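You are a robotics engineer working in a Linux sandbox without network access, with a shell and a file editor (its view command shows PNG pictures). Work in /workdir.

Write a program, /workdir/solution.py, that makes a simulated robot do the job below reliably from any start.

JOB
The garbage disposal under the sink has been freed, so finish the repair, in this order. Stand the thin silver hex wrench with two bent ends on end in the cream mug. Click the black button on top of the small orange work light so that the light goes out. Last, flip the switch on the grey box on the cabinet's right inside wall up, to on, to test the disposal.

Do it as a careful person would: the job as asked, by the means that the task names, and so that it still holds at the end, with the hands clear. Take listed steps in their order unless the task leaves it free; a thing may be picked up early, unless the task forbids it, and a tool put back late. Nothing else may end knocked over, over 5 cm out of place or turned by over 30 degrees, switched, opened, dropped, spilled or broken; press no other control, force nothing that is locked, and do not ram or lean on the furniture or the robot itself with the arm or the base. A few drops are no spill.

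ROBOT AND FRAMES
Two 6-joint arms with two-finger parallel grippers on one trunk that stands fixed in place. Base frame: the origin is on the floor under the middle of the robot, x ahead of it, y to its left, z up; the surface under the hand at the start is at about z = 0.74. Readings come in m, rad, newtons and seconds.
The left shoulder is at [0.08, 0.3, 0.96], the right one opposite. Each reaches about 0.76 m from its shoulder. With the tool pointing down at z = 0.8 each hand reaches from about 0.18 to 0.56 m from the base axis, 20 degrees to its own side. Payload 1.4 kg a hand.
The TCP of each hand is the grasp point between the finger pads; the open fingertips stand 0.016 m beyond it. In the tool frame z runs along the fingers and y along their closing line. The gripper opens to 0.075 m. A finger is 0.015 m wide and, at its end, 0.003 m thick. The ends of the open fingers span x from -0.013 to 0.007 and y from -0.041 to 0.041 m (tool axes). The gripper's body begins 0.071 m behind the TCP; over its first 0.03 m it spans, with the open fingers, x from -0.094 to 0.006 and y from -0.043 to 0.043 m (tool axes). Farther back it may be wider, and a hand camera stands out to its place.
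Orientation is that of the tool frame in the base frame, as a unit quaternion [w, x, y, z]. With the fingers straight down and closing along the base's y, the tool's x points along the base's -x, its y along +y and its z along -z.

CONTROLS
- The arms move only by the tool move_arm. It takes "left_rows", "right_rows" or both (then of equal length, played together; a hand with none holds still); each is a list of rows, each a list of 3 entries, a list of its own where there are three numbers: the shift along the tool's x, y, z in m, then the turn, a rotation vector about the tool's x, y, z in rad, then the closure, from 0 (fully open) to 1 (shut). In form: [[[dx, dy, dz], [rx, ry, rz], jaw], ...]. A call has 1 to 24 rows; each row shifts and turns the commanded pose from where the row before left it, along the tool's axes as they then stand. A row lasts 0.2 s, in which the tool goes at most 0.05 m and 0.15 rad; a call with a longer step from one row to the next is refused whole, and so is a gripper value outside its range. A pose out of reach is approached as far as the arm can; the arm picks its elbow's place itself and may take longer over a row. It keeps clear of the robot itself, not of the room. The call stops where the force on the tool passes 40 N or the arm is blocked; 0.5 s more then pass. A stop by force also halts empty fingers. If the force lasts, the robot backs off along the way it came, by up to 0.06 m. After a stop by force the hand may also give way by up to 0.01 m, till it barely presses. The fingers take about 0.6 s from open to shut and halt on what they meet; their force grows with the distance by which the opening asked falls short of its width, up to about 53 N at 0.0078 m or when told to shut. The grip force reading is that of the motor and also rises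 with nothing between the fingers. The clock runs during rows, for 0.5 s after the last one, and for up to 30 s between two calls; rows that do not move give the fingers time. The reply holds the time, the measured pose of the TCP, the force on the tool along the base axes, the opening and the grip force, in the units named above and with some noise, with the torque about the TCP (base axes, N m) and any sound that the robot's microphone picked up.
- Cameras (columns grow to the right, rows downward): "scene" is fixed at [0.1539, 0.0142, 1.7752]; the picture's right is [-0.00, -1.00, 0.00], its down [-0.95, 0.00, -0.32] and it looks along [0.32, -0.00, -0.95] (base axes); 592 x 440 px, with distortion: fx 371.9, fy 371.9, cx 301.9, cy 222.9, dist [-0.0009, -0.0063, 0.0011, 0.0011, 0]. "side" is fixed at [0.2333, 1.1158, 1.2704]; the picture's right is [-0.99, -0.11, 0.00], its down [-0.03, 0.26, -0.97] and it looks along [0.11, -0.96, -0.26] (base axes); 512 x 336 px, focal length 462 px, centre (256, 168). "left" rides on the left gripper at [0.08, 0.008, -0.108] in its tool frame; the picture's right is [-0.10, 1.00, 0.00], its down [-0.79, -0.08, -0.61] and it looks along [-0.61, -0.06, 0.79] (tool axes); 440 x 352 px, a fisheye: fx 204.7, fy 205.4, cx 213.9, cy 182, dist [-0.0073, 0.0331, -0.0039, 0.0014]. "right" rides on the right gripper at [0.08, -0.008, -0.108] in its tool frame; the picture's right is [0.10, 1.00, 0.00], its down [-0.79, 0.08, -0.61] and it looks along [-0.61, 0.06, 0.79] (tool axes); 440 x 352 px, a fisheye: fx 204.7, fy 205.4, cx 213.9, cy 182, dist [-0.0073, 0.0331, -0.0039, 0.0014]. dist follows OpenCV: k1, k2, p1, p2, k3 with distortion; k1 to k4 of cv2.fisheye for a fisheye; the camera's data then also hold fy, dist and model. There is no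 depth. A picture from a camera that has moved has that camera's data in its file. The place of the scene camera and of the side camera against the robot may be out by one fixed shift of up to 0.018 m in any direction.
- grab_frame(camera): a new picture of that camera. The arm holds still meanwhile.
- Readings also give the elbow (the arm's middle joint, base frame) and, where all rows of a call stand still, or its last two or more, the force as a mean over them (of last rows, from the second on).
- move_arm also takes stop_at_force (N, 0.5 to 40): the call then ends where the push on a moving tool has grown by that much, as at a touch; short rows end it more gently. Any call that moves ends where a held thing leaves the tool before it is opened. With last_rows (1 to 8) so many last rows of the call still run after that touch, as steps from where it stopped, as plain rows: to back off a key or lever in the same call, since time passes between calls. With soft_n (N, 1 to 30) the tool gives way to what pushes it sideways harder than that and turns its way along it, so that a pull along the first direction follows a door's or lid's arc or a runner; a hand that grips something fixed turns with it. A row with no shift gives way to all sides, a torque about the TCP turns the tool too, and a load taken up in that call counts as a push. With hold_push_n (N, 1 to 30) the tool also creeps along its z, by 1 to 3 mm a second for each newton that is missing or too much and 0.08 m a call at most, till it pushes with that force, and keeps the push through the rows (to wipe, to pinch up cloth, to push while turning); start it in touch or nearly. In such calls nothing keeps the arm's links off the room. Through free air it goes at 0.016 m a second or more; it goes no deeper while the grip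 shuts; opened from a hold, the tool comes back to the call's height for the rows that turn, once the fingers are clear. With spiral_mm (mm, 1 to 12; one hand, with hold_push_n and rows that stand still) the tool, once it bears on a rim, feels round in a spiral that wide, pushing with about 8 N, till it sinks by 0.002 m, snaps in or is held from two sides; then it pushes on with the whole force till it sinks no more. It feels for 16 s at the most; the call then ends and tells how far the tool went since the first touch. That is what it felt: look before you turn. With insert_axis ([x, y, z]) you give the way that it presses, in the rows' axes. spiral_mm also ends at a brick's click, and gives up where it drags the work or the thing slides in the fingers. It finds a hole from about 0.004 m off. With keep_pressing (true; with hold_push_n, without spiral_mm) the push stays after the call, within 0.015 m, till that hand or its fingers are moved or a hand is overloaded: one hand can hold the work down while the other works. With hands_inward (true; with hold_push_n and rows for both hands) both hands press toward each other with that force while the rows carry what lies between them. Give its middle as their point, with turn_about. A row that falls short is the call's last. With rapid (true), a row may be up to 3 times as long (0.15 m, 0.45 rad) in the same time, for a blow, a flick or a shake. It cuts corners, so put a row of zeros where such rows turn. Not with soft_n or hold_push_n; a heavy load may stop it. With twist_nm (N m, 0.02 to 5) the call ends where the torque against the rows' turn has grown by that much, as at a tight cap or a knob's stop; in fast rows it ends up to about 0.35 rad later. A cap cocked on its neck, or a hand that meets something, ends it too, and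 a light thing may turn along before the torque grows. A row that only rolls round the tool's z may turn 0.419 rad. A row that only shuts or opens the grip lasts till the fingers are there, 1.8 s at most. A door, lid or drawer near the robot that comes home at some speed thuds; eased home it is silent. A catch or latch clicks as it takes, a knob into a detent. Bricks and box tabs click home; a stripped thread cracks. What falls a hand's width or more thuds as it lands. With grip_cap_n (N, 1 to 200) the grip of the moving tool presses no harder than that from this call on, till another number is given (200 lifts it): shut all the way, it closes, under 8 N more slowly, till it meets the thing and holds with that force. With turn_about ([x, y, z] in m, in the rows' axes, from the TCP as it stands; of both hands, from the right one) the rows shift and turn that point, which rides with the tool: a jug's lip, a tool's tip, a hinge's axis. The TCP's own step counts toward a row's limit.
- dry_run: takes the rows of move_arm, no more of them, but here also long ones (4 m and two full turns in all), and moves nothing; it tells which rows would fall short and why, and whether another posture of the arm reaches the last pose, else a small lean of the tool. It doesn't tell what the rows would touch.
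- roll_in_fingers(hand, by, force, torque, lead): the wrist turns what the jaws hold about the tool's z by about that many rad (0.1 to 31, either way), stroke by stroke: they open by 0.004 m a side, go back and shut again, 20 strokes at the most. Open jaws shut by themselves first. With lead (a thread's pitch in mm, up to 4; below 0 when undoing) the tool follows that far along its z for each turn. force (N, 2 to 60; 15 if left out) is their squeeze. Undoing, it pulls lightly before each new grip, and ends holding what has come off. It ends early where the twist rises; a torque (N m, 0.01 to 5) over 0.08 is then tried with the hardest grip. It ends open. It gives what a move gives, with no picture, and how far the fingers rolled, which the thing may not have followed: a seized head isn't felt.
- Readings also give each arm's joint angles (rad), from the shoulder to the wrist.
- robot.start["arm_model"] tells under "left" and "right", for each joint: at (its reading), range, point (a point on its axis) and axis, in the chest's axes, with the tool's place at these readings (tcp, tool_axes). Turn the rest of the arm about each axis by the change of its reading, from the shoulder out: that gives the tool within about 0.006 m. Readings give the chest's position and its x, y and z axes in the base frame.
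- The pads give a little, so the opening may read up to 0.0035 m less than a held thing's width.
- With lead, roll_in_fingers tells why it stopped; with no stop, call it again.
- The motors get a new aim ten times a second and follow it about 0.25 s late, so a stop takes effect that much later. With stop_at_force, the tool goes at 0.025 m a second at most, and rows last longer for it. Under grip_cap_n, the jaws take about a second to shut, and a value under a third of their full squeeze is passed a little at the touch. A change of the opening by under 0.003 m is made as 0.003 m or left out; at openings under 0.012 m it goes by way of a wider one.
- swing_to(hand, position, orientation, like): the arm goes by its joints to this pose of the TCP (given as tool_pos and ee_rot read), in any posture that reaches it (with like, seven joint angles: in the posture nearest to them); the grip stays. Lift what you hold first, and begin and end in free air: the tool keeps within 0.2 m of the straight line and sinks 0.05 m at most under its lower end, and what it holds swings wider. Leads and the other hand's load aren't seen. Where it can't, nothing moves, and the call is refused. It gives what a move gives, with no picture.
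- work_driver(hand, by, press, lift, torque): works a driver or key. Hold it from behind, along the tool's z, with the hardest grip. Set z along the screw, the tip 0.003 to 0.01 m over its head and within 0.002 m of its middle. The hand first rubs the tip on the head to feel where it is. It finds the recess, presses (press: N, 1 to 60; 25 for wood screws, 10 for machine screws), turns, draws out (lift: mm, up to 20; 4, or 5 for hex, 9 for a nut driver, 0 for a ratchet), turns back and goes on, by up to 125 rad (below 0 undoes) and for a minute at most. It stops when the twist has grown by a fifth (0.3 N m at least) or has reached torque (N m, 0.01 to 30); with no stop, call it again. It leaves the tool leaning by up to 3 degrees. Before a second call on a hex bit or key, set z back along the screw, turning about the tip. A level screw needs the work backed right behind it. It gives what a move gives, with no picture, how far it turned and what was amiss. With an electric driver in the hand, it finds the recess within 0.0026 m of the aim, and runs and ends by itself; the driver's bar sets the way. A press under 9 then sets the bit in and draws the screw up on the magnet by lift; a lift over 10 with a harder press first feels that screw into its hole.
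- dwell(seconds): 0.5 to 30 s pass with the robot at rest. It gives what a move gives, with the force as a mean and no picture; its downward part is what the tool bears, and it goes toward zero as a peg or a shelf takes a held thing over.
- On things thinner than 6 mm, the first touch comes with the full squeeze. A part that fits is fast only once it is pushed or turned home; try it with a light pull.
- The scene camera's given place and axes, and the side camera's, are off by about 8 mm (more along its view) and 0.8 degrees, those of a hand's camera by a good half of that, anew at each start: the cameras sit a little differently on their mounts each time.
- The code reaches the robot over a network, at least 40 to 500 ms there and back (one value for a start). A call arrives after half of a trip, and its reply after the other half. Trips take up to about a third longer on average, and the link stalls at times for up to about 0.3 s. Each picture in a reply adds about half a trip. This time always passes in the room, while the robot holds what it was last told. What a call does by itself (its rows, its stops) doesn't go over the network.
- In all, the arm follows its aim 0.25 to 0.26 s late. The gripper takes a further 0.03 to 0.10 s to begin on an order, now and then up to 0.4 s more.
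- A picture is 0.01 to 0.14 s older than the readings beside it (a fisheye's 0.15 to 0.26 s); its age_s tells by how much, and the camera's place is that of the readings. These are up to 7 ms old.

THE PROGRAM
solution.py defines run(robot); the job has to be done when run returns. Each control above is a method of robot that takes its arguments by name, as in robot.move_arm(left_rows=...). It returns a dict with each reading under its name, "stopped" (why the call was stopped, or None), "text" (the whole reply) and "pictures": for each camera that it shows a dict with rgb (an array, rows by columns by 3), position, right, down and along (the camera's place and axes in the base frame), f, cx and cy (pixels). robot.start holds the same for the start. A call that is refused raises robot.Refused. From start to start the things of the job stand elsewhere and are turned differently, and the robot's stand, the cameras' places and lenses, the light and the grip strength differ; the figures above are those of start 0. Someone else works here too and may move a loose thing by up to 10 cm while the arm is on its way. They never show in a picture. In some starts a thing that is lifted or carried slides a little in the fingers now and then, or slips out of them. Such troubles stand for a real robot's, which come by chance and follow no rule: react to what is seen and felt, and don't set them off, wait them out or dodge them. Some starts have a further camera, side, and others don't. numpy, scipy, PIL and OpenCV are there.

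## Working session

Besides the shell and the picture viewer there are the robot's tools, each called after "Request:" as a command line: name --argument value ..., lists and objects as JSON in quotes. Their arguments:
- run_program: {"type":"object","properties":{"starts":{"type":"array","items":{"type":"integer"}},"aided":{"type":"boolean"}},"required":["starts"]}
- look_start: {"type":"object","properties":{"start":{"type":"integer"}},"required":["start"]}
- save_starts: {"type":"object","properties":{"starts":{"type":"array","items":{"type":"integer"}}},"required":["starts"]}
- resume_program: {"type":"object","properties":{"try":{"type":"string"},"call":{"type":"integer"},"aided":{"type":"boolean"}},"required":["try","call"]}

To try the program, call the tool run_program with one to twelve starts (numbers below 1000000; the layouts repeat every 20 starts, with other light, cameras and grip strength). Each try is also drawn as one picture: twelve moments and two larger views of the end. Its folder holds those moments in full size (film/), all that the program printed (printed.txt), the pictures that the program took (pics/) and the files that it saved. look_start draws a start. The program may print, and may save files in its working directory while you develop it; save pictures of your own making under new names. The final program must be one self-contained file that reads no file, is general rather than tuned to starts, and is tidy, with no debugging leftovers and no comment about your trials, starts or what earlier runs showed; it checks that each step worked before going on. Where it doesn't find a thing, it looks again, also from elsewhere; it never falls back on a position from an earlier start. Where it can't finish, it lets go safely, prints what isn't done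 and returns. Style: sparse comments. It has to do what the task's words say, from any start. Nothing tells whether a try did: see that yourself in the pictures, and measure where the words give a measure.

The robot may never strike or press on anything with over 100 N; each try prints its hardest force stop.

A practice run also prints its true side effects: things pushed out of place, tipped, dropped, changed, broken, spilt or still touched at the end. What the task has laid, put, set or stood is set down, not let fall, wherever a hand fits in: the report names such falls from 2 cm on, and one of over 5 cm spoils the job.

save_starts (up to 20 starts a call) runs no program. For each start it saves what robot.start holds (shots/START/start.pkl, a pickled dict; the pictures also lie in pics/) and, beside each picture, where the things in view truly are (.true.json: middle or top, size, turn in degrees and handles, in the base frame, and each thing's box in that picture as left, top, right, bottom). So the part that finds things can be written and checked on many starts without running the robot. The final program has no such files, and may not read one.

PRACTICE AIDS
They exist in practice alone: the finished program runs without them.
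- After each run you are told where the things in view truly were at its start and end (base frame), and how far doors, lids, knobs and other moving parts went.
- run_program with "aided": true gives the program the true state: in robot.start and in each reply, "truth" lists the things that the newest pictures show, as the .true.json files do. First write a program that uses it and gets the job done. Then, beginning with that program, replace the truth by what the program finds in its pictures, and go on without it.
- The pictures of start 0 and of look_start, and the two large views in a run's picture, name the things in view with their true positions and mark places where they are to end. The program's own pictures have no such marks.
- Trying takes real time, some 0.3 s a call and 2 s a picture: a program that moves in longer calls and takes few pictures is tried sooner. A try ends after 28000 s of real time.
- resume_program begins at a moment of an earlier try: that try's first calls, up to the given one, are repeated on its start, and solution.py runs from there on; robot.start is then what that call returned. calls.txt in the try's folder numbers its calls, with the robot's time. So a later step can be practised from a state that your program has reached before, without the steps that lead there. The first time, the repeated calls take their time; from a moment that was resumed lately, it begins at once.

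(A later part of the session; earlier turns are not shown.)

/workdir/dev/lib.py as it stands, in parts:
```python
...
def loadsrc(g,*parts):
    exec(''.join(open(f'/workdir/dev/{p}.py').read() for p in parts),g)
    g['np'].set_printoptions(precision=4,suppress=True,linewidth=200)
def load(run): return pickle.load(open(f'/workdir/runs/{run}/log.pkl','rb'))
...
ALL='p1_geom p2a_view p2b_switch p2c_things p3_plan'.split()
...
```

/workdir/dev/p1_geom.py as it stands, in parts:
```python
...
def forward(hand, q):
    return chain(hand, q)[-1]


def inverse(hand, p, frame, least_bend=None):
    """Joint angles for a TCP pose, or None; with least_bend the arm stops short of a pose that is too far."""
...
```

```bash
cd /workdir/dev; cat p2a_view.py p2c_things.py
```

```text
# ---------------------------------------------------------------- pictures

# Kinds of edge: the weight of any contrast, then of red, green and blue rising toward the inside of an outline.
ANY_EDGE = np.array([1.0, 0, 0, 0])
BRIGHTER = np.array([0, 1.0, 1.0, 1.0]) / 3
DARKER = -BRIGHTER
YELLOWER = np.array([0.4, 0.8, 0.8, -1.6])
REDDER = np.array([0, 0.5, 0, -0.5])
GREENER = np.array([0.4, -1.6, 3.3, -1.7])

# From the logarithms of red, green and blue to brightness, redness and yellowness.
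TONES = np.array([[1 / 3, 1, 0.5], [1 / 3, -1, 0.5], [1 / 3, 0, -1]], np.float32)


class View:
    """A picture with its camera."""

    def __init__(self, picture):
        self.rgb = np.asarray(picture["rgb"], np.uint8)
        self.p = np.array(picture["position"], float)
        u, _, v = np.linalg.svd(np.array([picture["right"], picture["down"], picture["along"]], float).T)
        self.frame = u @ v
        self.focal = np.array([picture["f"], picture.get("fy", picture["f"])])
        self.centre = np.array([picture["cx"], picture["cy"]])
        self.fisheye = picture.get("model") == "fisheye"
        self.dist = np.array(picture.get("dist", np.zeros(5)), float)
        self.log = np.log(self.rgb.astype(np.float32) + 12)
        self.hidden = np.zeros(self.rgb.shape[:2], np.float32)
        self.blur(0.7)

    def blur(self, width):
        smooth = cv2.GaussianBlur(self.log, (0, 0), width) * np.float32(np.hypot(width, 0.7))
        self.slopes = [np.gradient(smooth, axis=axis) for axis in (1, 0)]

    def pix(self, points):
        local = (np.asarray(points, float) - self.p) @ self.frame
        x, y, z, k = local[..., 0], local[..., 1], local[..., 2], self.dist
        if self.fisheye:
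            r = np.hypot(x, y) + 1e-12
            angle = np.arctan2(r, z)
            s = np.minimum(angle * angle, 2.5)
            gain = angle * (1 + s * (k[0] + s * (k[1] + s * (k[2] + s * k[3])))) / r
            x, y = x * gain, y * gain
        else:
            x, y = x / np.maximum(z, 1e-3), y / np.maximum(z, 1e-3)
            s = np.minimum(x * x + y * y, 1.5)
            gain = 1 + s * (k[0] + s * (k[1] + s * k[4]))
            x, y = (x * gain + 2 * k[2] * x * y + k[3] * (s + 2 * x * x),
                    y * gain + 2 * k[3] * x * y + k[2] * (s + 2 * y * y))
        return np.stack([x, y], -1) * self.focal + self.centre

    def inside(self, pixels, margin=2):
        ok = ((pixels >= margin) & (pixels <= np.array(self.rgb.shape[1::-1]) - 1 - margin)).all(-1)
        return ok & (norm(pixels - self.centre) < self.focal[0] * 1.03 - margin) if self.fisheye else ok

    def clear(self, points):
        """Whether these points show in the picture, beside the hand's own fingers."""
        pixels = self.pix(points)
        return self.inside(pixels, 3) & (sample(self.hidden, pixels) < 0.1)

    def hide(self, spheres):
        for pixel, (*centre, radius) in zip(self.pix(spheres[:, :3]), spheres):
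            cv2.circle(self.hidden, np.int32(pixel).tolist(), int((radius + 0.012) * self.focal[0] / norm(centre - self.p)), 1, -1)

    def tones(self, points):
        return sample(self.log, self.pix(points)) @ TONES

    def table_tone(self, centre, radius):
        """The commonest warm colour on the table round a place."""
        points = level(centre, radius, radius / 40, TABLE)
        tones = self.tones(points)[self.clear(points)]
        if not len(tones):
            return np.zeros(3, np.float32)
        few = tones[::len(tones) // 200 + 1]
        near = np.exp(-0.5 * (((few[:, None] - tones) / [0.15, 0.025, 0.035]) ** 2).sum(2))
        warm = np.exp(12 * np.minimum(few[:, 1] + few[:, 2] - np.percentile(few[:, 1] + few[:, 2], 75), 0))
        return np.float32(np.average(tones, 0, near[(near.sum(1) * warm).argmax()]))

    def contrast(self, pixels, kind):
        """How strong an edge of the given kind runs along each stroke of pixels (..., point, xy)."""
        across = normals(pixels)
        dx, dy = (sample(slope, pixels).mean(-2) for slope in self.slopes)
        slope = dx * across[..., :1] + dy * across[..., 1:]
        value = kind[..., 0] * np.sqrt((slope ** 2).mean(-1)) + np.maximum((slope * kind[..., 1:]).sum(-1), 0)
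        return value * self.inside(pixels).all(-1)

    def edginess(self, outline, kind=ANY_EDGE, half=0.05):
        """From 0 to 1 for each stroke of an outline in the room: how clearly it lies on an edge."""
        value = self.contrast(self.pix(outline), kind)
        return value / (value + half)

    def snap(self, place, kind, start, spread, reaches):
        """The parameters that lay the strokes place(parameters) on the edges next to them."""
        x = np.array(start, float)
        for reach in reaches:
            pixels = self.pix(place(x))
            across, offsets = normals(pixels), np.linspace(-reach, reach, 25)[:, None]
            value = self.contrast(pixels + (offsets[..., None] * across)[:, :, None], kind) * np.exp(-0.5 * (offsets / reach) ** 2)
            best, top = value.argmax(0), value.max(0)
            found, weight = pixels[:, 1] + offsets[best] * across, top / (top + 0.05) * (best % 24 > 0)

            def misses(x):
                return np.r_[weight * ((self.pix(place(x)[:, 1]) - found) * across).sum(1), 0.3 * x / spread]
            x = least_squares(misses, x, loss="soft_l1", f_scale=0.25, x_scale=spread, max_nfev=25).x
        return x


def normals(pixels):
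    along = pixels[..., -1, :] - pixels[..., 0, :]
    return along[..., ::-1] * [-1, 1] / (norm(along)[..., None] + 1e-9)


def sample(image, pixels):
    flat = np.asarray(pixels, np.float32).reshape(-1, 2)
    grid = np.resize(flat, (len(flat) // 1024 + 1, 1024, 2))
    values = cv2.remap(image, grid, None, cv2.INTER_LINEAR, borderMode=cv2.BORDER_REPLICATE)
    return values.reshape((-1,) + image.shape[2:])[:len(flat)].reshape(pixels.shape[:-1] + image.shape[2:])


def strokes(corners, length):
    """A line through the corners, cut into strokes of three points."""
    corners = np.asarray(corners, float)
    parts = [np.linspace(a, b, 6 * max(1, round(norm(b - a) / length)) + 1)[1::2] for a, b in zip(corners, corners[1:])]
    return np.concatenate(parts).reshape(-1, 3, corners.shape[1])


def silhouette(view, corners, length):
    """Strokes round a convex body as this camera sees it, with the inside toward their normals."""
    order = cv2.convexHull(np.float32(view.pix(corners)), returnPoints=False)[:, 0]
    return strokes(corners[np.r_[order, order[0]]], length)


def level(centre, radius, step, height, yaw=0.0):
    """A square grid of points on a level plane; rows run along yaw."""
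    offsets = np.arange(-round(radius / step), round(radius / step) + 1) * step
    return np.r_[centre[:2], height] + offsets[None, :, None] * heading(yaw) + offsets[:, None, None] * heading(yaw + np.pi / 2)


def ring(radius, count):
    """Strokes round a level circle, with the inside toward their normals when seen from above."""
    angles = -np.arange(3 * count) * 2 * np.pi / (3 * count)
    return radius * np.c_[np.cos(angles), np.sin(angles), 0 * angles].reshape(count, 3, 3)


def in_parts(score, tries):
    return np.concatenate([score(part) for part in np.array_split(tries, len(tries) // 3000 + 1)])


def peaks(places, values, apart, count):
    """The best few places that lie well apart."""
    found, values = [], values.astype(float)
    while len(found) < count and np.isfinite(values).any():
        found.append(places[values.argmax()])
        values[norm(places[:, :2] - found[-1][:2]) < apart] = -np.inf
    return found


def moved(points, steps):
    """The points turned and shifted by each row of steps (shift, rotation vector)."""
    frames = Rotation.from_rotvec(steps[:, 3:6]).as_matrix()
    flat = points.reshape(-1, 3) @ frames.transpose(0, 2, 1) + steps[:, None, :3]
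    return flat.reshape((len(steps),) + points.shape)


def climb(score, start, spread, rounds=16, count=160):
    """The best parameters near start and their score, by a narrowing random search."""
    rng = np.random.default_rng(1)
    best = np.array(start, float)
    mean, cover = best, np.diag(np.square(spread))
    for _ in range(rounds):
        tries = np.vstack([best, mean, rng.multivariate_normal(mean, cover, count, method="eigh")])
        values = score(tries)
        top = tries[np.argsort(-values)[:count // 8]]
        cover = 0.3 * cover + 0.7 * (top - mean).T @ (top - mean) / len(top)
        best, mean = top[0], top.mean(0)
    return best, values.max()


def shown(view, parts):
    """The strokes of these (strokes, kind) parts that the camera can see, and their kinds."""
    outline = np.concatenate([part for part, _ in parts])
    kind = np.concatenate([np.tile(kind, (len(part), 1)) for part, kind in parts])
    seen = view.clear(outline).all(1)
    return outline[seen], kind[seen]


def fit_body(view, outline_of, p, axes, spread, start):
    """Place, axes and score of a body expected at p, laid on the picture's edges from a first shift and turn."""
    x = np.array(start, float)
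    for reaches in ((4, 3), (2, 1.5)):
        outline, kind = outline_of(view, p + x[:3], turn(x[3:]) @ axes)
        if len(outline) < 15:
            return p, axes, 0.0
        outline = (outline - p - x[:3]) @ turn(x[3:])
        x = view.snap(lambda x: outline @ turn(x[3:]).T + p + x[:3], kind, x, spread, reaches)
    score = view.edginess(moved(outline, x[None]) + p, kind).mean() - 0.004 * ((x / spread) ** 2).sum()
    return p + x[:3], turn(x[3:]) @ axes, score


def best_of(fits):
    return max(fits, key=lambda fit: fit[-1])


def grid(*axes):
    return np.stack(np.meshgrid(*axes, indexing="ij"), -1).reshape(-1, len(axes))


FINGER = strokes([[-0.0396, 0, -0.0371], [-0.0245, 0, -0.0123], [-0.0059, 0, 0.0128], [0.0016, 0, 0.0144],
                  [0.006, 0.0024, 0.0166], [0.006, 0.0077, -0.0111], [0.006, 0.0134, -0.0255],
                  [0.006, 0.0218, -0.0453]], 0.008)


class HandEye:
    """A hand's camera, set true on the outline of the open fingers."""
    SPREAD = np.array([0.003, 0.003, 0.006, 0.008, 0.008, 0.008])

    def __init__(self, picture, p, frame):
        view = View(picture)
        self.p, self.frame = frame.T @ (view.p - p), frame.T @ view.frame
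        self.error = np.zeros(6)
        self.shots = []

    def learn(self, picture, opening):
        view = View(picture)
        view.p, view.frame = np.zeros(3), np.eye(3)
        finger = FINGER + [0, opening / 2, 0]
        self.shots.append((view, (np.vstack([finger, finger * [1, -1, 1]]) - self.p) @ self.frame))

        def score(steps):
            fit = np.mean([v.edginess(moved(outline, steps)).mean(1) for v, outline in self.shots], 0)
            return fit - 0.002 * ((steps / self.SPREAD) ** 2).sum(1)

        across = np.arange(-0.009, 0.0091, 0.001)
        steps = grid(across, across, np.arange(-0.018, 0.0181, 0.003), [0], [0], [0])
        self.error, value = climb(score, steps[score(steps).argmax()], [0.001, 0.001, 0.002] + [0.005] * 3)
        return value

    def view(self, picture, opening):
        """The picture with its camera set true, and the tool pose at which it was taken."""
        view = View(picture)
        frame = view.frame @ self.frame.T
        view.tool = view.p - frame @ self.p, frame
        view.frame = view.frame @ turn(self.error[3:]).T
        view.p = view.p - view.frame @ self.error[:3]
        finger = np.vstack([FINGER.reshape(-1, 3), [[0.006, 0.024, -0.06], [0.006, 0.02, -0.1], [-0.04, 0, -0.1]]])
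        shapes = [(finger + [0, opening / 2, 0]) * [1, side, 1] for side in (-1, 1)]
        shapes.append(np.array([[0.006, y, -0.055] for y in np.linspace(-0.06, 0.06, 7)] + [[0.006, 0.06, -0.15], [0.006, -0.06, -0.15]]))
        for shape in shapes:
            cv2.fillPoly(view.hidden, [np.int32(view.pix(shape @ frame.T + view.tool[0]))], 1)
        view.hidden = cv2.dilate(view.hidden, np.ones((5, 5), np.uint8))
        return view


# ---------------------------------------------------------------- the things on the table

def shifted(image, dx, dy):
    """The image read at an offset, in cells."""
    return np.roll(image, (-int(round(dy)), -int(round(dx))), (0, 1))


def rod_evidence(tones, unseen, step):
    """From 0 to 1: how much a thin grey rod seems to lie along the rows, on plain ground."""
    def smooth(image, along, across):
        return cv2.blur(image, (int(along / step) | 1, int(across / step) | 1))

    band = smooth(tones, 0.016, 0)
    flank, off = smooth(band, 0, 0.004), 0.008 / step
    sides = shifted(flank, 0, off), shifted(flank, 0, -off)
    ridge, jump = flank - (sides[0] + sides[1]) / 2, np.abs(sides[0] - sides[1])
    rough = smooth(np.abs(np.gradient(band[..., 0], axis=0)), 0, 0.008) * (0.003 / step)
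    beside = (shifted(rough, 0, 0.013 / step) + shifted(rough, 0, -0.013 / step)) / 2
    value = np.maximum(rough - 1.5 * beside - 0.35 * jump[..., 0], 0) + np.maximum(-ridge[..., 2] - 0.7 * ridge[..., 1] - jump[..., 2], 0)
    value *= np.exp(-(np.maximum(np.abs(ridge[..., 1:]).max(2) - 0.2, 0) / 0.1) ** 2)
    return np.where(smooth(unseen, 0.012, 0.012) > 0.2, 0.3, value / (value + 0.05))


def find_wrench(view, near, radius):
    """Middle, yaw, handedness and score of the lying wrench; scales allow for a wrong height of a hand's camera."""
    step, scales = (0.0015, np.arange(0.88, 1.13, 0.03)) if view.fisheye else (0.002, [1.0])
    table, best = view.table_tone(near, min(radius, 0.35)), (near, 0.0, 1, 0.0)
    for angle in np.radians(np.arange(0, 90, 3)):
        points = level(near, radius + 0.07, step, near[2], angle)
        pixels = view.pix(points)
        tones = sample(view.log, pixels) @ TONES - table
        unseen = np.float32(~view.inside(pixels) | (sample(view.hidden, pixels) > 0.1))
        ground = cv2.blur(np.float32((tones[..., 0] > -0.45) & (norm(tones[..., 1:]) < 0.22) | (unseen > 0)), (int(0.04 / step),) * 2)
        rods = rod_evidence(tones, unseen, step), rod_evidence(cv2.transpose(tones), cv2.transpose(unseen), step).T
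        for quarter, (along, across, ground, points) in enumerate([(*rods, ground, points),
                                                                   (rods[1].T[::-1], rods[0].T[::-1], ground.T[::-1], points.swapaxes(0, 1)[::-1])]):
            shaft = [shifted(along, x / step, 0) for x in (-0.04, -0.02, 0, 0.02, 0.04)]
            beyond = shifted(along, 0.077 / step, 0) + shifted(along, -0.077 / step, 0)
            shaft = np.maximum((np.mean(shaft, 0) + np.min(shaft, 0)) / 2 - 0.2 * beyond, 0)
            shaft *= np.minimum(ground / 0.7, 1) * (norm(points - near) < radius)
            for scale in scales:
                legs = {(a, b): shifted(across, a * scale * SHAFT / 2 / step, b * scale * 0.016 / step) for a in (-1, 1) for b in (-1, 1)}
                for twist in (-1, 1):
                    pair = legs[1, twist], legs[-1, -twist]
                    value = shaft * ((pair[0] + pair[1] + np.minimum(*pair)) / 3 - 0.2 * (legs[1, -twist] + legs[-1, twist]))
                    if value.max() > best[3]:
                        middle = view.p + (points.reshape(-1, 3)[value.argmax()] - view.p) / scale
                        best = middle, angle + quarter * np.pi / 2, twist, float(value.max())
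    return best[:3] + (np.sqrt(best[3]),)


def wrench_line(middle, yaw, twist):
    corners = np.array([[-SHAFT / 2, -twist * LEG, 0], [-SHAFT / 2, 0, 0], [SHAFT / 2, 0, 0], [SHAFT / 2, twist * LEG, 0]])
    return strokes(middle + corners @ rz(yaw).T, 0.015).reshape(-1, 3)


class Held:
    """The wrench in the fingers: its shaft's angle from tool x toward z, its free length, its legs' roll, its skew."""

    def __init__(self, angle, reach, roll):
        self.state, self.grey = np.array([angle, reach, roll, 0.0]), None

    @staticmethod
    def corners(states):
        angle, reach, roll, skew = states.T[..., None]
        shaft = np.hstack([np.cos(angle), skew, np.sin(angle)])
        leg = np.hstack([-np.sin(roll) * np.sin(angle), np.cos(roll), np.sin(roll) * np.cos(angle)])
        end = PINCH + reach * shaft
        return end - SHAFT * shaft - LEG * leg, end - SHAFT * shaft, end, end + LEG * leg

    @property
    def angle(self):
        return self.state[0]

    @property
    def foot(self):
        return np.mean(self.corners(self.state[None])[2:], 0)[0]

    def balls(self):
        end = self.corners(self.state[None])[2][0]
        return np.array([np.r_[self.foot, 0.012], np.r_[(PINCH + 2 * end) / 3, 0.006], np.r_[(2 * PINCH + end) / 3, 0.006]])

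    def measure(self, view):
        """Follow the wrench where it has slid or turned in the fingers; returns how well it shows."""
        p, frame = view.tool
        spread = np.array([0.06, 0.005, 0.25 if self.grey is None else 0.06, 0.02])

        def rod(a, b, first, count, capped):
            """How well the outline of a rod shows, and the colour along its middle."""
            aside = np.cross(b - a, (a + b) / 2 - view.p)[:, None, None]
            aside *= ROD / norm(aside)[..., None]
            line = a[:, None, None] + np.linspace(first, 0.92, 3 * count).reshape(count, 3, 1) * (b - a)[:, None, None]
            cap = b[:, None, None] + np.linspace(-0.6, 0.6, 3)[:, None] * aside
            outline = np.concatenate([line + aside, line - aside] + [cap] * 2 * capped, 1)
            edges = np.where(view.clear(outline[:, :, 1]), view.edginess(outline), 0.2)
            return edges.mean(1), view.tones(line)[..., 1:].mean(2)

        def fit(states):
            upper_tip, upper, end, tip = (corner @ frame.T + p for corner in self.corners(states))
            foot, colour = rod(end, tip, 0.25, 3, True)
            if self.grey is not None:
                foot *= np.exp(-0.5 * (norm(colour - self.grey) / 0.08) ** 2).mean(1)
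            shaft = rod(p + frame @ PINCH + 0 * end, end, 0.2, 5, False)[0]
            return 0.45 * foot + 0.3 * shaft + 0.25 * rod(upper, upper_tip, 0.6, 3, True)[0], colour

        def score(states):
            return fit(states)[0] - 0.04 * np.log1p((((states - self.state) / spread) ** 2).sum(1))

        tries = grid(np.arange(-0.6, 1.8, 0.05), np.arange(self.state[1] - 0.006, 0.112, 0.0015), self.state[2:3],
                     self.state[3] + np.linspace(-0.04, 0.04, 5))
        starts = [self.state, tries[in_parts(score, tries).argmax()]]
        state, value = best_of(climb(score, start, spread * [0.8, 0.6, 1, 1], 10) for start in starts)
        if self.grey is None:
            self.state, self.grey = state, fit(state[None])[1][0].mean(0)
        elif value > score(self.state[None])[0] + 0.04:
            self.state = state
        return fit(self.state[None])[0][0]


def ramp(value, low, high):
    return np.clip((value - low) / (high - low), 0, 1)


def share(view, points, test, table, unseen=0.5):
    """How far the colours at these points (..., point, xyz) pass a test."""
    return np.where(view.clear(points), test(*np.moveaxis(view.tones(points) - table, -1, 0)), unseen).mean(-1)


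def find_circles(view, near, radius, depth, step, circle, kind, look_of):
    """Middles and scores of level circles within radius of near and depth of its height that have the right colours."""
    table = view.table_tone(near, min(radius + 0.1, 0.35))

    def score(places):
        strength = view.edginess(places[:, None, None] + circle, kind, 0.04)
        strength = np.where(view.clear(places[:, None] + circle[:, 1]), strength, 0.2).mean(1)
        return np.sqrt(strength * look_of(view, places, table)) - 0.03 * ((places[:, 2] - near[2]) / (depth + 0.005)) ** 2

    places = np.concatenate([level(near, radius, step, near[2] + rise).reshape(-1, 3)
                             for rise in np.linspace(-depth, depth, 2 * round(depth / 0.008) + 1)])
    places = places[(norm(places[:, :2] - near[:2]) < radius) & view.inside(view.pix(places), -20)]
    if not len(places):
        return [(near, 0.0)]
    view.blur(np.clip(0.4 * step * view.focal[0] / norm(near - view.p), 0.7, 4))
    starts = peaks(places, in_parts(score, places), 0.02, 5)
    view.blur(0.7)
    return [climb(score, start, [step / 2, step / 2, depth / 8 + 0.001], 7, 80) for start in starts]


def cream(bright, red, yellow):
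    green = 0.57 * yellow - 0.82 * red
    return ramp(green, 0.0, 0.03) * ramp(green, 0.2, 0.12) * ramp(yellow, -0.13, -0.07) * ramp(bright, -1.4, -1.1)


def mug_look(view, places, table):
    within, rim, outside = (places[:, None] + ring(r, 4).reshape(-1, 3) for r in (0.026, MUG_R, 0.052))
    return (share(view, within, cream, table) * share(view, rim, lambda bright, *_: ramp(bright, -0.6, -0.3), table, 0.8)
            * (1 - 0.7 * share(view, outside, cream, table)))


def mug_outline(view, top, axes):
    eye, radius = (view.p - top) @ axes, MUG_R + 0.0018
    facing = np.arctan2(eye[1], eye[0])
    rim = ring(radius, 24) @ rz(facing).T
    parts = [(ring(MUG_R - 0.0018, 24), DARKER)] * int(eye[2] > 0.012)
    near = rim[:, 1, :2] @ eye[:2] > radius ** 2
    parts += [(rim[~near], GREENER), (rim[near], BRIGHTER)]
    if near.any():
        graze = np.arccos(radius / norm(eye[:2]))
        left, right = (radius * heading(facing + a) for a in (-graze, graze))
        parts += [(strokes([left - 0.085 * UP, left], 0.01), GREENER), (strokes([right, right - 0.085 * UP], 0.01), GREENER)]
    return shown(view, [(part @ axes.T + top, kind) for part, kind in parts])


def find_mug(view, near, radius):
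    """The middle of the mug's rim, and a score."""
    fits = find_circles(view, near, radius, 0.024 * view.fisheye, 0.005, ring(MUG_R - 0.002, 20), DARKER, mug_look)
    if not view.fisheye:
        return best_of(fits)
    return best_of(fit_mug(view, top) for top, _ in sorted(fits, key=lambda fit: -fit[1])[:3])


def fit_mug(view, top):
    """The mug's place from its whole outline, which may lean in the picture of a hand that is not where it reads."""
    spread = np.array([0.02, 0.02, 0.02, 0.07, 0.07, 0.01])
    outline, kind = mug_outline(view, top, np.eye(3))
    if len(outline) < 15:
        return top, 0.0
    view.blur(2.0)
    step, _ = climb(lambda steps: view.edginess(moved(outline - top, steps) + top, kind).mean(1) - 0.004 * ((steps / spread) ** 2).sum(1),
                    np.zeros(6), spread * [0.4, 0.4, 0.25, 0.8, 0.8, 0.1], 14, 200)
    view.blur(0.7)
    top, _, value = fit_body(view, mug_outline, top, np.eye(3), spread, step)
    return top, value * ramp(mug_look(view, top[None], view.table_tone(top, 0.2))[0], 0.0, 0.3)


def mouth(view, top):
    """The brightness in and round the mug's mouth, less its slow changes."""
    bright = view.tones(level(top, 0.045, 0.001, top[2]))[..., 0]
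    return cv2.GaussianBlur(bright, (0, 0), 1.0) - cv2.GaussianBlur(bright, (0, 0), 10.0)


def new_in_mouth(empty, now):
    """How strongly something shows in the mug's mouth that was not there while it was empty."""
    within = norm(level(np.zeros(3), 0.045, 0.001, 0.0)) < MUG_R
    empty = min((shifted(empty, *by) for by in grid(range(-3, 4), range(-3, 4))), key=lambda image: np.abs(image - now)[within].sum())
    beyond = np.maximum(ndimage.minimum_filter(empty, 3) - now, now - ndimage.maximum_filter(empty, 3))
    return np.percentile(beyond[within], 98.5)


def bowl_look(view, places, table):
    def white(bright, red, yellow):
        return ramp(-yellow, 0.04, 0.1) * ramp(bright, -0.5, -0.2)

    def tan(bright, red, yellow):
        return ramp(red + yellow, -0.13, -0.07) * ramp(bright, -0.7, -0.4)

    within, outside = (places[:, None] + ring(r, 4).reshape(-1, 3) for r in (0.06, 0.092))
    return share(view, within, white, table) * ramp(share(view, outside, tan, table), 0.0, 0.6)


def find_bowl(view, near, radius):
    return best_of(find_circles(view, near, radius, 0.0, 0.007, ring(BOWL_R, 24), BRIGHTER, bowl_look))


def bare_table(view, wrench):
    """For each cell of the table, the distance to the nearest one that is not plain table top."""
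    points = level(Room.MIDDLE, Room.RADIUS, Room.STEP, TABLE + 0.005)
    tones = view.tones(points) - view.table_tone(Room.MIDDLE, 0.35)
    bright, red, yellow = np.moveaxis(cv2.GaussianBlur(tones, (0, 0), 0.8), -1, 0)
    rough = np.abs(bright - cv2.GaussianBlur(bright, (0, 0), 2.5))
    tan = (red < 0.06) & (yellow < 0.1) & ((red + yellow > -0.12) | (bright > 0.0))
    plain = view.clear(points) & tan & (bright > -0.5) & (rough < 0.09)
    if wrench is not None:
        plain |= np.min([norm(points[..., :2] - point[:2]) for point in wrench], 0) < 0.014
    return ndimage.distance_transform_edt(ndimage.median_filter(plain, 3)) * Room.STEP


def dimming(before, after, button):
    """By how much the table round the work light has gone darker: area times loss of brightness."""
    points = level(button, 0.36, 0.004, TABLE)
    points = points[(norm(points[..., :2] - button[:2]) < 0.36) & before.clear(points) & after.clear(points)]
    change = before.tones(points)[:, 0] - after.tones(points)[:, 0]
    change -= np.median(change)
    return (change * (np.abs(change) > 0.08)).sum() * 0.004 ** 2


def button_look(view, places, table):
    def orange(bright, red, yellow):
        return ramp(yellow, 0.2, 0.45) * ramp(red, 0.03, 0.12) * ramp(yellow - red, 0.08, 0.22) * ramp(bright, -1.0, -0.7)

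    def dark(bright, red, yellow):
        return ramp(-bright, 0.5, 0.9) * ramp(yellow, 0.7, 0.35)

    around = places[:, None] + ring(0.0115, 4).reshape(-1, 3) - 0.004 * UP
    return share(view, around, orange, table) ** 2 * share(view, places[:, None] + ring(0.003, 1)[0], dark, table, 0.2)


# The work light about the top of its button.
LIGHT_BODY = np.vstack([grid([a - 0.0236, 0.0236 - a], [b - 0.0144, 0.0144 - b], [c - 0.0768, -0.004 - c])
                        for a, b, c in 0.004 * (1 - np.eye(3))])
LIGHT_FOOT = grid([-0.029, 0.029], [-0.0237, 0.0237], [-0.087, -0.0745])


def light_outline(view, top, axes):
    button = np.vstack([ring(BUTTON_R, 4).reshape(-1, 3) - drop * UP for drop in (0.001, 0.004)])
    body, foot, button = (points @ axes.T + top for points in (LIGHT_BODY, LIGHT_FOOT, button))
    hull, foot = cv2.convexHull(np.float32(view.pix(body))), silhouette(view, foot, 0.01)
    beside = np.array([cv2.pointPolygonTest(hull, tuple(pixel), True) < -2 for pixel in view.pix(foot[:, 1])])
    return shown(view, [(silhouette(view, body, 0.01), 2 * REDDER), (foot[beside], DARKER), (silhouette(view, button, 0.01), -REDDER)])


def find_button(view, near, radius):
    """The middle of the top of the work light's button, and a score."""
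    fits = find_circles(view, near, radius, 0.016 * view.fisheye, 0.003, ring(BUTTON_R + 0.0005, 12), -REDDER, button_look)
    if not view.fisheye:
        return best_of(fits)
    return best_of(fit_light(view, top, value) for top, value in sorted(fits, key=lambda fit: -fit[1])[:2])


def fit_light(view, top, first):
    """The button's distance, from the size of the whole light."""
    tries = grid(np.linspace(-0.2, 0.2, 17), [-0.07, 0, 0.07])
    steps = np.c_[tries[:, :1] * (top - view.p), tries[:, 1:] * UP]
    starts = []
    view.blur(1.5)
    for axes in map(rz, np.arange(0, np.pi, 0.21)):
        outline, kind = light_outline(view, top, axes)
        if len(outline):
            values = view.edginess(moved(outline - top, steps) + top, kind, 0.15).mean(1)
            starts.append((axes, steps[values.argmax()], values.max()))
    view.blur(0.7)
    if not starts:
        return top, 0.0
    top, _, value = best_of(fit_body(view, light_outline, top, axes, np.r_[[0.03] * 3, 0.06, 0.06, 0.2], step)
                            for axes, step, _ in sorted(starts, key=lambda start: -start[2])[:2])
    return top, (value + first) / 2
```

```bash
cd /workdir/dev; cat /workdir/runs/018_start111/dbg.txt; head -70 /workdir/runs/018_start118/dbg.txt | cut -c1-170
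```

```text
 #0 find_cabinet [('707,-86,1040', np.float64(0.68)), ('777,-90,1040', np.float64(0.49))]
 11.2 -- travel left 227,472,1040  7.5s
 13.8 -- travel right 227,-472,1040  8.6s
 13.8 #1 find_mug 0.84 at 313,-41,835 off    4.4s
 13.8 #2 find_button 0.79 at 353,206,826 off    4.0s
 13.8 #3 find_bowl 0.83 at 489,-97,810 off    1.5s
 13.8 #4 find_wrench 0.78 at 260,125,743 off   yaw 174 tw 1 20.3s
 13.8 -- choose right end 174 angle -6 merit 2.75 0.3s
 34.4 -- travel right 283,123,856  59.9s
 34.4 #5 find_wrench hand 0.80 at 283,134,749 off 22,9,6  yaw 174 tw 1 8.6s
 34.4 -- choose right end 174 angle -12 merit 2.29 0.1s
 39.0 -- travel right 293,133,862  12.4s
 39.0 #6 find_wrench hand 0.81 at 283,136,749 off 0,1,6  yaw 174 tw 1 9.3s
 39.0 -- choose right end 354 angle -12 merit 2.26 0.1s
 50.2 -- travel right 272,137,862  35.9s
 50.2 #7 find_wrench hand 0.78 at 275,133,749 off -8,-2,6  yaw 177 tw 1 2.6s
 50.2 !! choose the wrench is out of reach
 50.2 !! take_wrench the wrench is out of reach
 50.2 !! stand_wrench the wrench is out of reach
 64.5 -- travel right 227,-472,1040  29.0s
 64.5 end 269s
 #0 find_cabinet [('826,-125,1040', np.float64(0.68)), ('825,-125,1040', np.float64(0.68))]
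 12.8 -- travel left 227,472,1040  8.2s
 15.7 -- travel right 227,-472,1040  9.4s
 15.7 #1 find_mug 0.83 at 332,-152,835 off    7.8s
 15.7 #2 find_button 0.49 at 434,128,827 off    7.5s
 15.7 #3 find_bowl 0.85 at 570,-169,808 off    2.1s
 15.7 #4 find_wrench 0.63 at 311,20,743 off   yaw 138 tw 1 22.7s
 15.7 -- choose right end 318 angle 6 merit 4.79 0.6s
 41.0 -- travel right 277,51,856  71.8s
 41.0 #5 find_wrench hand 0.88 at 305,19,750 off -7,-1,7  yaw 135 tw 1 3.2s
 51.3 -- reach right left 0,5,9  25.2s
 51.3 #6 find_wrench hand 0.88 at 303,16,748 off -1,-2,5  yaw 135 tw 1 2.7s
 60.1 -- reach right left -1,-1,0  23.1s
 67.6 -- sink left 1,1,2 F [0.5 2.8 5.3] 20.4s
 68.7 -- grip 0.000 -> 0.0059 4.1s
 70.7 #7 measure hand 0.56 [0.105 0.088 3.142 0.   ] -> [ 0.126  0.089  3.025 -0.011] 
 73.4 -- take_wrench  180.2s
 80.6 -- travel right 313,-206,962  34.9s
 80.6 #8 measure hand 0.63 [ 0.126  0.089  3.025 -0.011] -> [ 0.126  0.089  3.025 -0.011] 
 80.6 #9 find_mug hand 0.15 at 376,-54,850 off 44,97,15   0.8s
 88.0 -- travel right 332,-152,1000  32.0s
 88.0 #10 find_mug hand 0.57 at 333,-154,841 off 2,-3,6   1.8s
 91.6 -- travel right 315,-208,969  13.9s
 91.6 #11 measure hand 0.64 [ 0.126  0.089  3.025 -0.011] -> [ 0.126  0.089  3.025 -0.011] 
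 91.6 #12 find_mug hand 0.59 at 337,-152,830 off 3,2,-5   1.2s
114.1 -- reach right left 24,-61,351  83.3s
114.1 #13 measure hand 0.61 [ 0.126  0.089  3.025 -0.011] -> [ 0.126  0.089  3.025 -0.011] 
114.1 #14 find_mug hand 0.56 at 343,-145,827 off 7,7,-8   1.6s
127.6 -- reach right left 42,-119,400  44.1s
127.6 #15 measure hand 0.55 [ 0.126  0.089  3.025 -0.011] -> [ 0.126  0.089  3.025 -0.011] 
127.6 #16 find_mug hand 0.60 at 343,-146,836 off 0,-1,9   1.1s
127.6 -- hover_over_mug [ 0.16   0.905 -0.395] 234.8s
137.5 -- reach right left 59,-101,447  32.3s
144.1 -- reach right left 54,-99,482  28.3s
161.5 -- sink left 21,-69,481 F [1.1 2.3 1.4] 74.6s
161.5 -- lower_into_mug False 135.2s
166.8 -- travel right 315,-195,955  20.7s
166.8 #17 measure hand 0.61 [ 0.126  0.089  3.025 -0.011] -> [ 0.126  0.089  3.025 -0.011] 
166.8 #18 find_mug hand 0.68 at 334,-162,838 off -9,-17,3   1.3s
181.4 -- reach right left -6,-2,-5  50.3s
181.4 #19 measure hand 0.49 [ 0.126  0.089  3.025 -0.011] -> [ 0.126  0.089  3.025 -0.011] 
181.4 #20 find_mug hand 0.67 at 329,-168,837 off -6,-6,2   1.0s
197.2 -- reach right left 35,-9,30  58.0s
197.2 #21 measure hand 0.51 [ 0.126  0.089  3.025 -0.011] -> [ 0.126  0.089  3.025 -0.011] 
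197.2 #22 find_mug hand 0.52 at 341,-87,801 off 13,81,-36   0.7s
202.0 -- travel right 310,-222,965  17.7s
202.0 #23 measure hand 0.62 [ 0.126  0.089  3.025 -0.011] -> [ 0.088  0.09   3.035 -0.004] 
202.0 #24 find_mug hand 0.69 at 334,-164,834 off 5,3,-1   1.5s
215.1 -- reach right left -5,-6,-3  50.2s
215.1 #25 measure hand 0.54 [ 0.088  0.09   3.035 -0.004] -> [ 0.088  0.09   3.035 -0.004] 
215.1 #26 find_mug hand 0.68 at 327,-168,835 off -7,-4,0   0.9s
242.0 -- reach right left -48,40,96  84.5s
242.0 #27 measure hand 0.61 [ 0.088  0.09   3.035 -0.004] -> [ 0.112  0.09   3.033 -0.008] 
242.0 #28 find_mug hand 0.00 at 327,-168,835 off 0,0,0   0.0s
246.3 -- travel right 308,-224,964  12.6s
246.3 #29 measure hand 0.61 [ 0.112  0.09   3.033 -0.008] -> [ 0.089  0.09   3.038 -0.003] 
246.3 #30 find_mug hand 0.68 at 333,-163,832 off 6,5,-3   1.3s
259.4 -- reach right left -4,-6,-3  46.2s
259.4 #31 measure hand 0.55 [ 0.089  0.09   3.038 -0.003] -> [ 0.089  0.09   3.038 -0.003] 
259.4 #32 find_mug hand 0.67 at 327,-168,835 off -7,-5,0   0.9s
288.2 -- reach right left -72,30,93  106.3s
288.2 #33 measure hand 0.62 [ 0.089  0.09   3.038 -0.003] -> [0.078 0.088 3.046 0.001] 
288.2 #34 find_mug hand 0.00 at 327,-168,835 off 0,0,0   0.0s
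293.0 -- travel right 310,-214,960  12.6s
293.0 #35 measure hand 0.58 [0.078 0.088 3.046 0.001] -> [0.078 0.088 3.046 0.001] 
293.0 #36 find_mug hand 0.68 at 335,-163,832 off 8,6,-3   1.4s
306.9 -- reach right left -6,-4,-3  48.5s
306.9 #37 measure hand 0.58 [0.078 0.088 3.046 0.001] -> [0.078 0.088 3.046 0.001] 
306.9 #38 find_mug hand 0.67 at 328,-168,836 off -7,-6,1   1.3s
329.6 -- reach right left 0,47,94  75.0s
```

```bash
cd /workdir/dev; sed -n 71,140p /workdir/runs/018_start118/dbg.txt | cut -c1-150; ls /workdir/runs/018_start118; sed -n 25,60p /workdir/runs/018_start118/calls.txt | cut -c1-200; cat lib.py
```

```text
329.6 #39 measure hand 0.58 [0.078 0.088 3.046 0.001] -> [0.078 0.088 3.046 0.001] 
329.6 #40 find_mug hand 0.00 at 328,-168,836 off 0,0,0   0.0s
334.1 -- travel right 311,-215,961  11.5s
334.1 #41 measure hand 0.65 [0.078 0.088 3.046 0.001] -> [ 0.073  0.09   3.045 -0.   ] 
334.1 #42 find_mug hand 0.68 at 334,-163,833 off 6,6,-2   2.0s
348.5 -- reach right left -7,-5,-4  34.4s
348.5 #43 measure hand 0.57 [ 0.073  0.09   3.045 -0.   ] -> [ 0.073  0.09   3.045 -0.   ] 
348.5 #44 find_mug hand 0.68 at 328,-168,836 off -6,-5,1   0.9s
371.4 -- reach right left -5,49,91  68.5s
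371.4 #45 measure hand 0.57 [ 0.073  0.09   3.045 -0.   ] -> [ 0.073  0.09   3.045 -0.   ] 
371.4 #46 find_mug hand 0.00 at 328,-168,836 off 0,0,0   0.0s
376.0 -- travel right 311,-214,962  16.5s
376.0 #47 measure hand 0.62 [ 0.073  0.09   3.045 -0.   ] -> [ 0.073  0.09   3.045 -0.   ] 
376.0 #48 find_mug hand 0.68 at 334,-164,834 off 6,4,-1   2.1s
390.7 -- reach right left -6,-5,-4  41.3s
390.7 #49 measure hand 0.53 [ 0.073  0.09   3.045 -0.   ] -> [ 0.073  0.09   3.045 -0.   ] 
390.7 #50 find_mug hand 0.67 at 328,-168,835 off -6,-4,0   1.2s
414.4 -- reach right left -13,49,92  58.1s
414.4 #51 measure hand 0.58 [ 0.073  0.09   3.045 -0.   ] -> [ 0.073  0.09   3.045 -0.   ] 
414.4 #52 find_mug hand 0.00 at 328,-168,835 off 0,0,0   0.0s
414.4 -- hover_over_mug  888.8s
414.4 -- resting_place 385,-50,743 315 8.8s
432.0 -- travel right 355,-20,856  58.4s
443.0 -- reach right left -9,8,-7  27.2s
456.8 -- sink left 6,-1,4 F [0.  1.5 8.2] 32.1s
459.3 -- grip 0.030 -> 0.0298 3.0s
459.3 -- lay_wrench  131.6s
471.3 -- travel right 227,-472,1040  12.4s
471.3 #53 find_mug 0.83 at 332,-151,835 off    1.7s
471.3 #54 find_button 0.52 at 434,128,826 off    1.7s
471.3 #55 find_bowl 0.84 at 570,-169,808 off    0.8s
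471.3 -- new_in_mouth 0.012 0.0s
471.3 #56 find_wrench 0.59 at 398,-48,743 off   yaw 138 tw 1 8.4s
471.3 -- choose right end 318 angle 14 merit 5.48 0.5s
493.4 -- travel right 352,-6,855  30.7s
493.4 #57 find_wrench hand 0.43 at 396,-47,722 off -2,1,-21  yaw 138 tw 1 2.0s
493.4 !! take_wrench the wrench is not where it was
504.4 -- travel right 227,-472,1040  16.6s
504.4 #58 find_mug 0.82 at 331,-151,835 off    1.2s
504.4 #59 find_button 0.48 at 436,128,827 off    1.7s
504.4 #60 find_bowl 0.85 at 570,-169,807 off    0.7s
504.4 -- new_in_mouth 0.011 0.0s
504.4 #61 find_wrench 0.57 at 397,-47,743 off   yaw 138 tw 1 7.2s
504.4 -- choose right end 318 angle 18 merit 5.48 0.3s
524.6 -- travel right 344,1,855  30.1s
524.6 #62 find_wrench hand 0.42 at 395,-49,700 off -2,-2,-43  yaw 138 tw 1 2.4s
524.6 !! take_wrench the wrench is not where it was
536.0 -- travel right 227,-472,1040  19.9s
536.0 #63 find_mug 0.83 at 332,-151,835 off    1.8s
536.0 #64 find_button 0.48 at 434,127,827 off    2.3s
536.0 #65 find_bowl 0.85 at 570,-169,808 off    1.0s
536.0 -- new_in_mouth 0.010 0.0s
536.0 #66 find_wrench 0.58 at 398,-48,743 off   yaw 138 tw 1 10.3s
536.0 -- choose right end 318 angle 10 merit 5.39 0.6s
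561.2 -- travel right 358,-11,855  34.5s
561.2 #67 find_wrench hand 0.45 at 393,-45,698 off -5,2,-45  yaw 135 tw 1 2.2s
561.2 !! take_wrench the wrench is not where it was
572.5 -- travel right 227,-472,1040  15.8s
572.5 #68 find_mug 0.82 at 332,-151,835 off    1.4s
572.5 #69 find_button 0.49 at 434,128,826 off    1.8s
572.5 #70 find_bowl 0.85 at 570,-169,808 off    0.7s
572.5 -- new_in_mouth 0.011 0.0s
572.5 #71 find_wrench 0.58 at 398,-48,743 off   yaw 138 tw 1 7.4s
572.5 -- choose right end 318 angle 6 merit 5.15 0.5s
593.4 -- travel right 364,-17,856  30.9s
593.4 #72 find_wrench hand 0.45 at 403,-46,762 off 5,2,19  yaw 138 tw 1 2.3s
593.4 !! take_wrench the wrench is not where it was
604.7 -- travel right 227,-472,1040  17.0s
604.7 #73 find_mug 0.83 at 332,-151,835 off    1.8s
604.7 #74 find_button 0.51 at 434,128,826 off    2.1s
calls.txt
dbg.txt
film
film.png
log.pkl
pics
printed.txt
solution.py
25 64.9 s move_arm
26 65.8 s move_arm
27 66.7 s move_arm
28 67.6 s move_arm
29 68.7 s move_arm
30 70.7 s move_arm
31 71.2 s grab_frame
32 73.4 s move_arm
33 79.1 s move_arm
34 80.6 s move_arm
35 81.1 s grab_frame
36 88.0 s move_arm
37 88.5 s grab_frame
38 91.6 s move_arm
39 92.1 s grab_frame
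40 99.2 s move_arm
41 100.8 s move_arm
42 101.7 s move_arm
43 102.6 s move_arm
44 103.5 s move_arm
45 107.0 s move_arm
46 110.5 s move_arm
47 114.1 s move_arm
48 114.5 s grab_frame
49 119.5 s move_arm
50 122.2 s move_arm
51 124.1 s move_arm
52 125.0 s move_arm
53 126.5 s move_arm
54 127.6 s move_arm
55 128.2 s grab_frame
56 131.7 s move_arm
57 132.8 s move_arm
58 134.1 s move_arm
59 135.2 s move_arm
60 136.6 s move_arm
import pickle,json,sys,time,glob,os
from util import shot,cab,save,tile,truecam
from cam import Cam
def loadsrc(g,*parts):
    exec(''.join(open(f'/workdir/dev/{p}.py').read() for p in parts),g)
    g['np'].set_printoptions(precision=4,suppress=True,linewidth=200)
def load(run): return pickle.load(open(f'/workdir/runs/{run}/log.pkl','rb'))
import numpy as np,cv2
def draw(view,sets,sc=3,crop=None,g=0.7):
    im=cv2.resize(np.uint8(255*(view.rgb/255.)**g),None,fx=sc,fy=sc,interpolation=cv2.INTER_CUBIC)
    for pts,col in sets:
        for u in view.pix(np.reshape(pts,(-1,3))): cv2.circle(im,tuple(np.int32(np.clip(((u+0.5)*sc-0.5)*16,-1e6,1e6)).tolist()),12,col,-1,cv2.LINE_AA,4)
    if crop is not None:
        (x,y),h=np.int32(crop[0]),crop[1];im=np.pad(im,((h*sc,h*sc),(h*sc,h*sc),(0,0)))
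        x=int(np.clip(x,0,view.rgb.shape[1]));y=int(np.clip(y,0,view.rgb.shape[0]));im=im[y*sc:(y+2*h)*sc,x*sc:(x+2*h)*sc]
    return np.ascontiguousarray(im)
def eyeof(g,s,h):
    w,x,y,z=s[h+'_ee_rot'];F=g['Rotation'].from_quat([x,y,z,w]).as_matrix()
    e=g['HandEye'](s['pictures'][h],np.array(s[h+'_tool_pos']),F);e.value=e.learn(s['pictures'][h],0.075);return e
def rect(view,o,ex,ey,n,m,step):
    a,b=np.meshgrid((np.arange(n)-(n-1)/2)*step,(np.arange(m)-(m-1)/2)*step)
    uv=view.pix(np.array(o)+a[...,None]*np.array(ex)+b[...,None]*np.array(ey)).astype(np.float32)
    return cv2.remap(view.rgb,uv[...,0],uv[...,1],cv2.INTER_CUBIC)

def qof(r,h):
    a=r[h+'_joint angles'];s=1 if h=='left' else -1
    return np.array([-s*a[0],a[1],a[3],a[4],s*(a[5]-np.pi/2),-s*a[6]])
ALL='p1_geom p2a_view p2b_switch p2c_things p3_plan'.split()
def unview(g,d):
    v=g['View'].__new__(g['View']);v.__dict__.update(d)
    v.log=np.log(v.rgb.astype(np.float32)+12);v.blur(0.7)
    v.hidden=np.unpackbits(d['hid'])[:v.rgb[...,0].size].reshape(v.rgb.shape[:2]).astype(np.float32);return v
def views(g,e): return [unview(g,a) for a in e['args'] if isinstance(a,dict)]
def label(im,t,y=14): cv2.putText(im,t,(3,y),0,.45,(0,0,0),3);cv2.putText(im,t,(3,y),0,.45,(255,255,0),1);return im
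```

```bash
cd /workdir/dev; export OMP_NUM_THREADS=1 OPENBLAS_NUM_THREADS=1; cat > t1.py <<'E'
from lib import *
G=globals();loadsrc(G,*ALL)
np.set_printoptions(precision=3,suppress=True,linewidth=200)
L=load('018_start118')
for i in range(5,30):
    e=L[i];l=e['last'];a=np.array(l['right_joint angles']);s=-1
    q=np.array([-s*a[0],a[1],a[3],a[4],s*(a[5]-np.pi/2),-s*a[6]])
    p,f=forward('right',q)
    print(i,e['name'],l['clock'],q,a[2],l['right_tool_pos'],p-l['right_tool_pos'],inverse('right',p,f))
E
python t1.py
```

```text
5 find_wrench 41.0 [ 1.157  0.674  1.429  1.065 -0.091 -1.244] 0.0 [0.275, 0.0488, 0.858] [0. 0. 0.] [ 1.157  0.674  1.429  1.065 -0.091 -1.244]
6 find_wrench 51.3 [ 1.157  0.764  1.47   0.941 -0.098 -1.213] 0.0 [0.2766, 0.0516, 0.8117] [0.    0.    0.001] [ 1.157  0.764  1.47   0.941 -0.098 -1.213]
7 measure 70.7 [ 1.143  0.787  1.566  0.85  -0.103 -1.213] 0.0 [0.2763, 0.0344, 0.7832] [-0.    -0.001 -0.001] [ 1.143  0.787  1.566  0.85  -0.103 -1.213]
8 measure 80.6 [-0.04  -0.087  1.977  1.1    1.157 -1.403] 0.0 [0.3339, -0.1761, 1.0233] [-0.  0.  0.] [-0.04  -0.087  1.977  1.1    1.157 -1.403]
9 find_mug 80.6 [-0.04  -0.087  1.977  1.1    1.157 -1.403] 0.0 [0.3339, -0.1761, 1.0233] [-0.  0.  0.] [-0.04  -0.087  1.977  1.1    1.157 -1.403]
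10 find_mug 88.0 [ 0.55   0.204  1.253  1.382  0.016 -0.016] 0.0 [0.3484, -0.1209, 1.0634] [0. 0. 0.] [ 0.55   0.204  1.253  1.382  0.016 -0.016]
11 measure 91.6 [ 0.565  0.302  1.002  1.525  0.03  -0.031] 0.0 [0.3541, -0.1087, 1.0924] [ 0. -0. -0.] [ 0.565  0.302  1.002  1.525  0.03  -0.031]
12 find_mug 91.6 [ 0.565  0.302  1.002  1.525  0.03  -0.031] 0.0 [0.3541, -0.1087, 1.0924] [ 0. -0. -0.] [ 0.565  0.302  1.002  1.525  0.03  -0.031]
13 measure 114.1 [ 0.909 -0.117  1.365  1.531 -0.759 -1.026] 0.0 [0.3202, -0.1965, 1.1908] [-0. -0.  0.] [ 0.909 -0.117  1.365  1.531 -0.759 -1.026]
14 find_mug 114.1 [ 0.909 -0.117  1.365  1.531 -0.759 -1.026] 0.0 [0.3202, -0.1965, 1.1908] [-0. -0.  0.] [ 0.909 -0.117  1.365  1.531 -0.759 -1.026]
15 measure 127.6 [ 0.817  0.042  1.07   1.536 -0.738 -1.094] 0.0 [0.3594, -0.1869, 1.2259] [-0. -0.  0.] None
16 find_mug 127.6 [ 0.817  0.042  1.07   1.536 -0.738 -1.094] 0.0 [0.3594, -0.1869, 1.2259] [-0. -0.  0.] None
17 measure 166.8 [-0.073 -0.276  1.967  0.761  0.84  -1.274] 0.0 [0.3924, -0.2284, 1.0693] [-0.  0. -0.] [-0.073 -0.276  1.967  0.761  0.84  -1.274]
18 find_mug 166.8 [-0.073 -0.276  1.967  0.761  0.84  -1.274] 0.0 [0.3924, -0.2284, 1.0693] [-0.  0. -0.] [-0.073 -0.276  1.967  0.761  0.84  -1.274]
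19 measure 181.4 [-0.204 -0.283  2.393  0.787  1.143 -1.286] 0.0 [0.3019, -0.2134, 0.9603] [-0. -0. -0.] [-0.204 -0.283  2.393  0.787  1.143 -1.286]
20 find_mug 181.4 [-0.204 -0.283  2.393  0.787  1.143 -1.286] 0.0 [0.3019, -0.2134, 0.9603] [-0. -0. -0.] [-0.204 -0.283  2.393  0.787  1.143 -1.286]
21 measure 197.2 [ 0.026 -0.347  2.482  0.15   0.986 -0.717] 0.0 [0.3482, -0.1702, 0.9787] [-0.  0. -0.] [ 0.026 -0.347  2.482  0.15   0.986 -0.717]
22 find_mug 197.2 [ 0.026 -0.347  2.482  0.15   0.986 -0.717] 0.0 [0.3482, -0.1702, 0.9787] [-0.  0. -0.] [ 0.026 -0.347  2.482  0.15   0.986 -0.717]
23 measure 202.0 [-0.176 -0.113  1.703  1.225  0.906 -1.674] 0.0 [0.3816, -0.2514, 1.0792] [ 0. -0. -0.] [-0.176 -0.113  1.703  1.225  0.906 -1.674]
24 find_mug 202.0 [-0.176 -0.113  1.703  1.225  0.906 -1.674] 0.0 [0.3816, -0.2514, 1.0792] [ 0. -0. -0.] [-0.176 -0.113  1.703  1.225  0.906 -1.674]
25 measure 215.1 [-0.222 -0.037  2.182  1.14   1.142 -1.717] 0.0 [0.3124, -0.2203, 0.9593] [ 0. -0.  0.] [-0.222 -0.037  2.182  1.14   1.142 -1.717]
26 find_mug 215.1 [-0.222 -0.037  2.182  1.14   1.142 -1.717] 0.0 [0.3124, -0.2203, 0.9593] [ 0. -0.  0.] [-0.222 -0.037  2.182  1.14   1.142 -1.717]
27 measure 242.0 [ 0.091 -0.33   2.152  1.072  1.269 -1.358] 0.0 [0.264, -0.1348, 1.0454] [-0. -0. -0.] [ 0.091 -0.33   2.152  1.072  1.269 -1.358]
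28 find_mug 242.0 [ 0.091 -0.33   2.152  1.072  1.269 -1.358] 0.0 [0.264, -0.1348, 1.0454] [-0. -0. -0.] [ 0.091 -0.33   2.152  1.072  1.269 -1.358]
29 measure 246.3 [-0.194 -0.101  1.684  1.262  0.922 -1.709] 0.0 [0.3807, -0.2542, 1.0814] [ 0.    -0.001 -0.   ] [-0.194 -0.101  1.684  1.262  0.922 -1.709]
```

```bash
cd /workdir; cp solution.py dev/solution_018.py; cat > solution.py <<'E'
def run(robot):
    print(robot.start["text"])
    print({k: v for k, v in robot.start.items() if k not in ("pictures", "text", "arm_model")})
E
cat dev/mkexp.py | head -40; ls runs/018_start118/pics | head
```

```text
# mkexp.py run  (body on stdin): experiment resumed at the last look before the first push
from lib import *
G=globals();loadsrc(G,*ALL)
L=load(sys.argv[1]);e=next(e for e in L if e['name']=='fit_switch' and e['args'][3]==0.008)
pv,ax,_=e['out'];t=e['last']['clock']
call=[l.split()[0] for l in open(f'/workdir/runs/{sys.argv[1]}/calls.txt') if 'grab' in l and abs(float(l.split()[1])-t)<0.8]
hand='left' if qof(e['last'],'left')[2]<qof(e['last'],'right')[2] else 'right'
src=open('clean.py').read()+f'''
np.set_printoptions(precision=2,suppress=True,linewidth=200)
def run(robot):
    job=Job.__new__(Job);job.robot,job.last,job.room,job.clicks=robot,dict(robot.start),Room(),0
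    room=job.room;room.cabinet=np.array({pv.tolist()}),np.array({ax.tolist()})
    arm=Arm.__new__(Arm);arm.job,arm.hand,arm.held,arm.jaw=job,{hand!r},None,0.5;job.arms={{arm.hand:arm}}
    arm.relax();pv,ax=room.cabinet;inward=np.arctan2(ax[1,0],ax[0,0])
    def show(tag,f,st=None):
        fr=arm.pose()[1];print(tag,'at',(((arm.point(f.contact)-pv)@ax-CORNER)*1000).round(1),'F',arm.reading('wrist_force')@ax,'rise %.1f'%np.degrees(np.arcsin(fr[2,2])),'dq',arm.command()-arm.joints(),job.clicks,(st or '')[:60])
'''+''.join('    '+l for l in sys.stdin)
open('/workdir/solution.py','w').write(src);print(call,hand)
000_left.json
000_left.png
000_right.json
000_right.png
000_scene.json
000_scene.png
000_side.json
000_side.png
007_scene.json
007_scene.png
```

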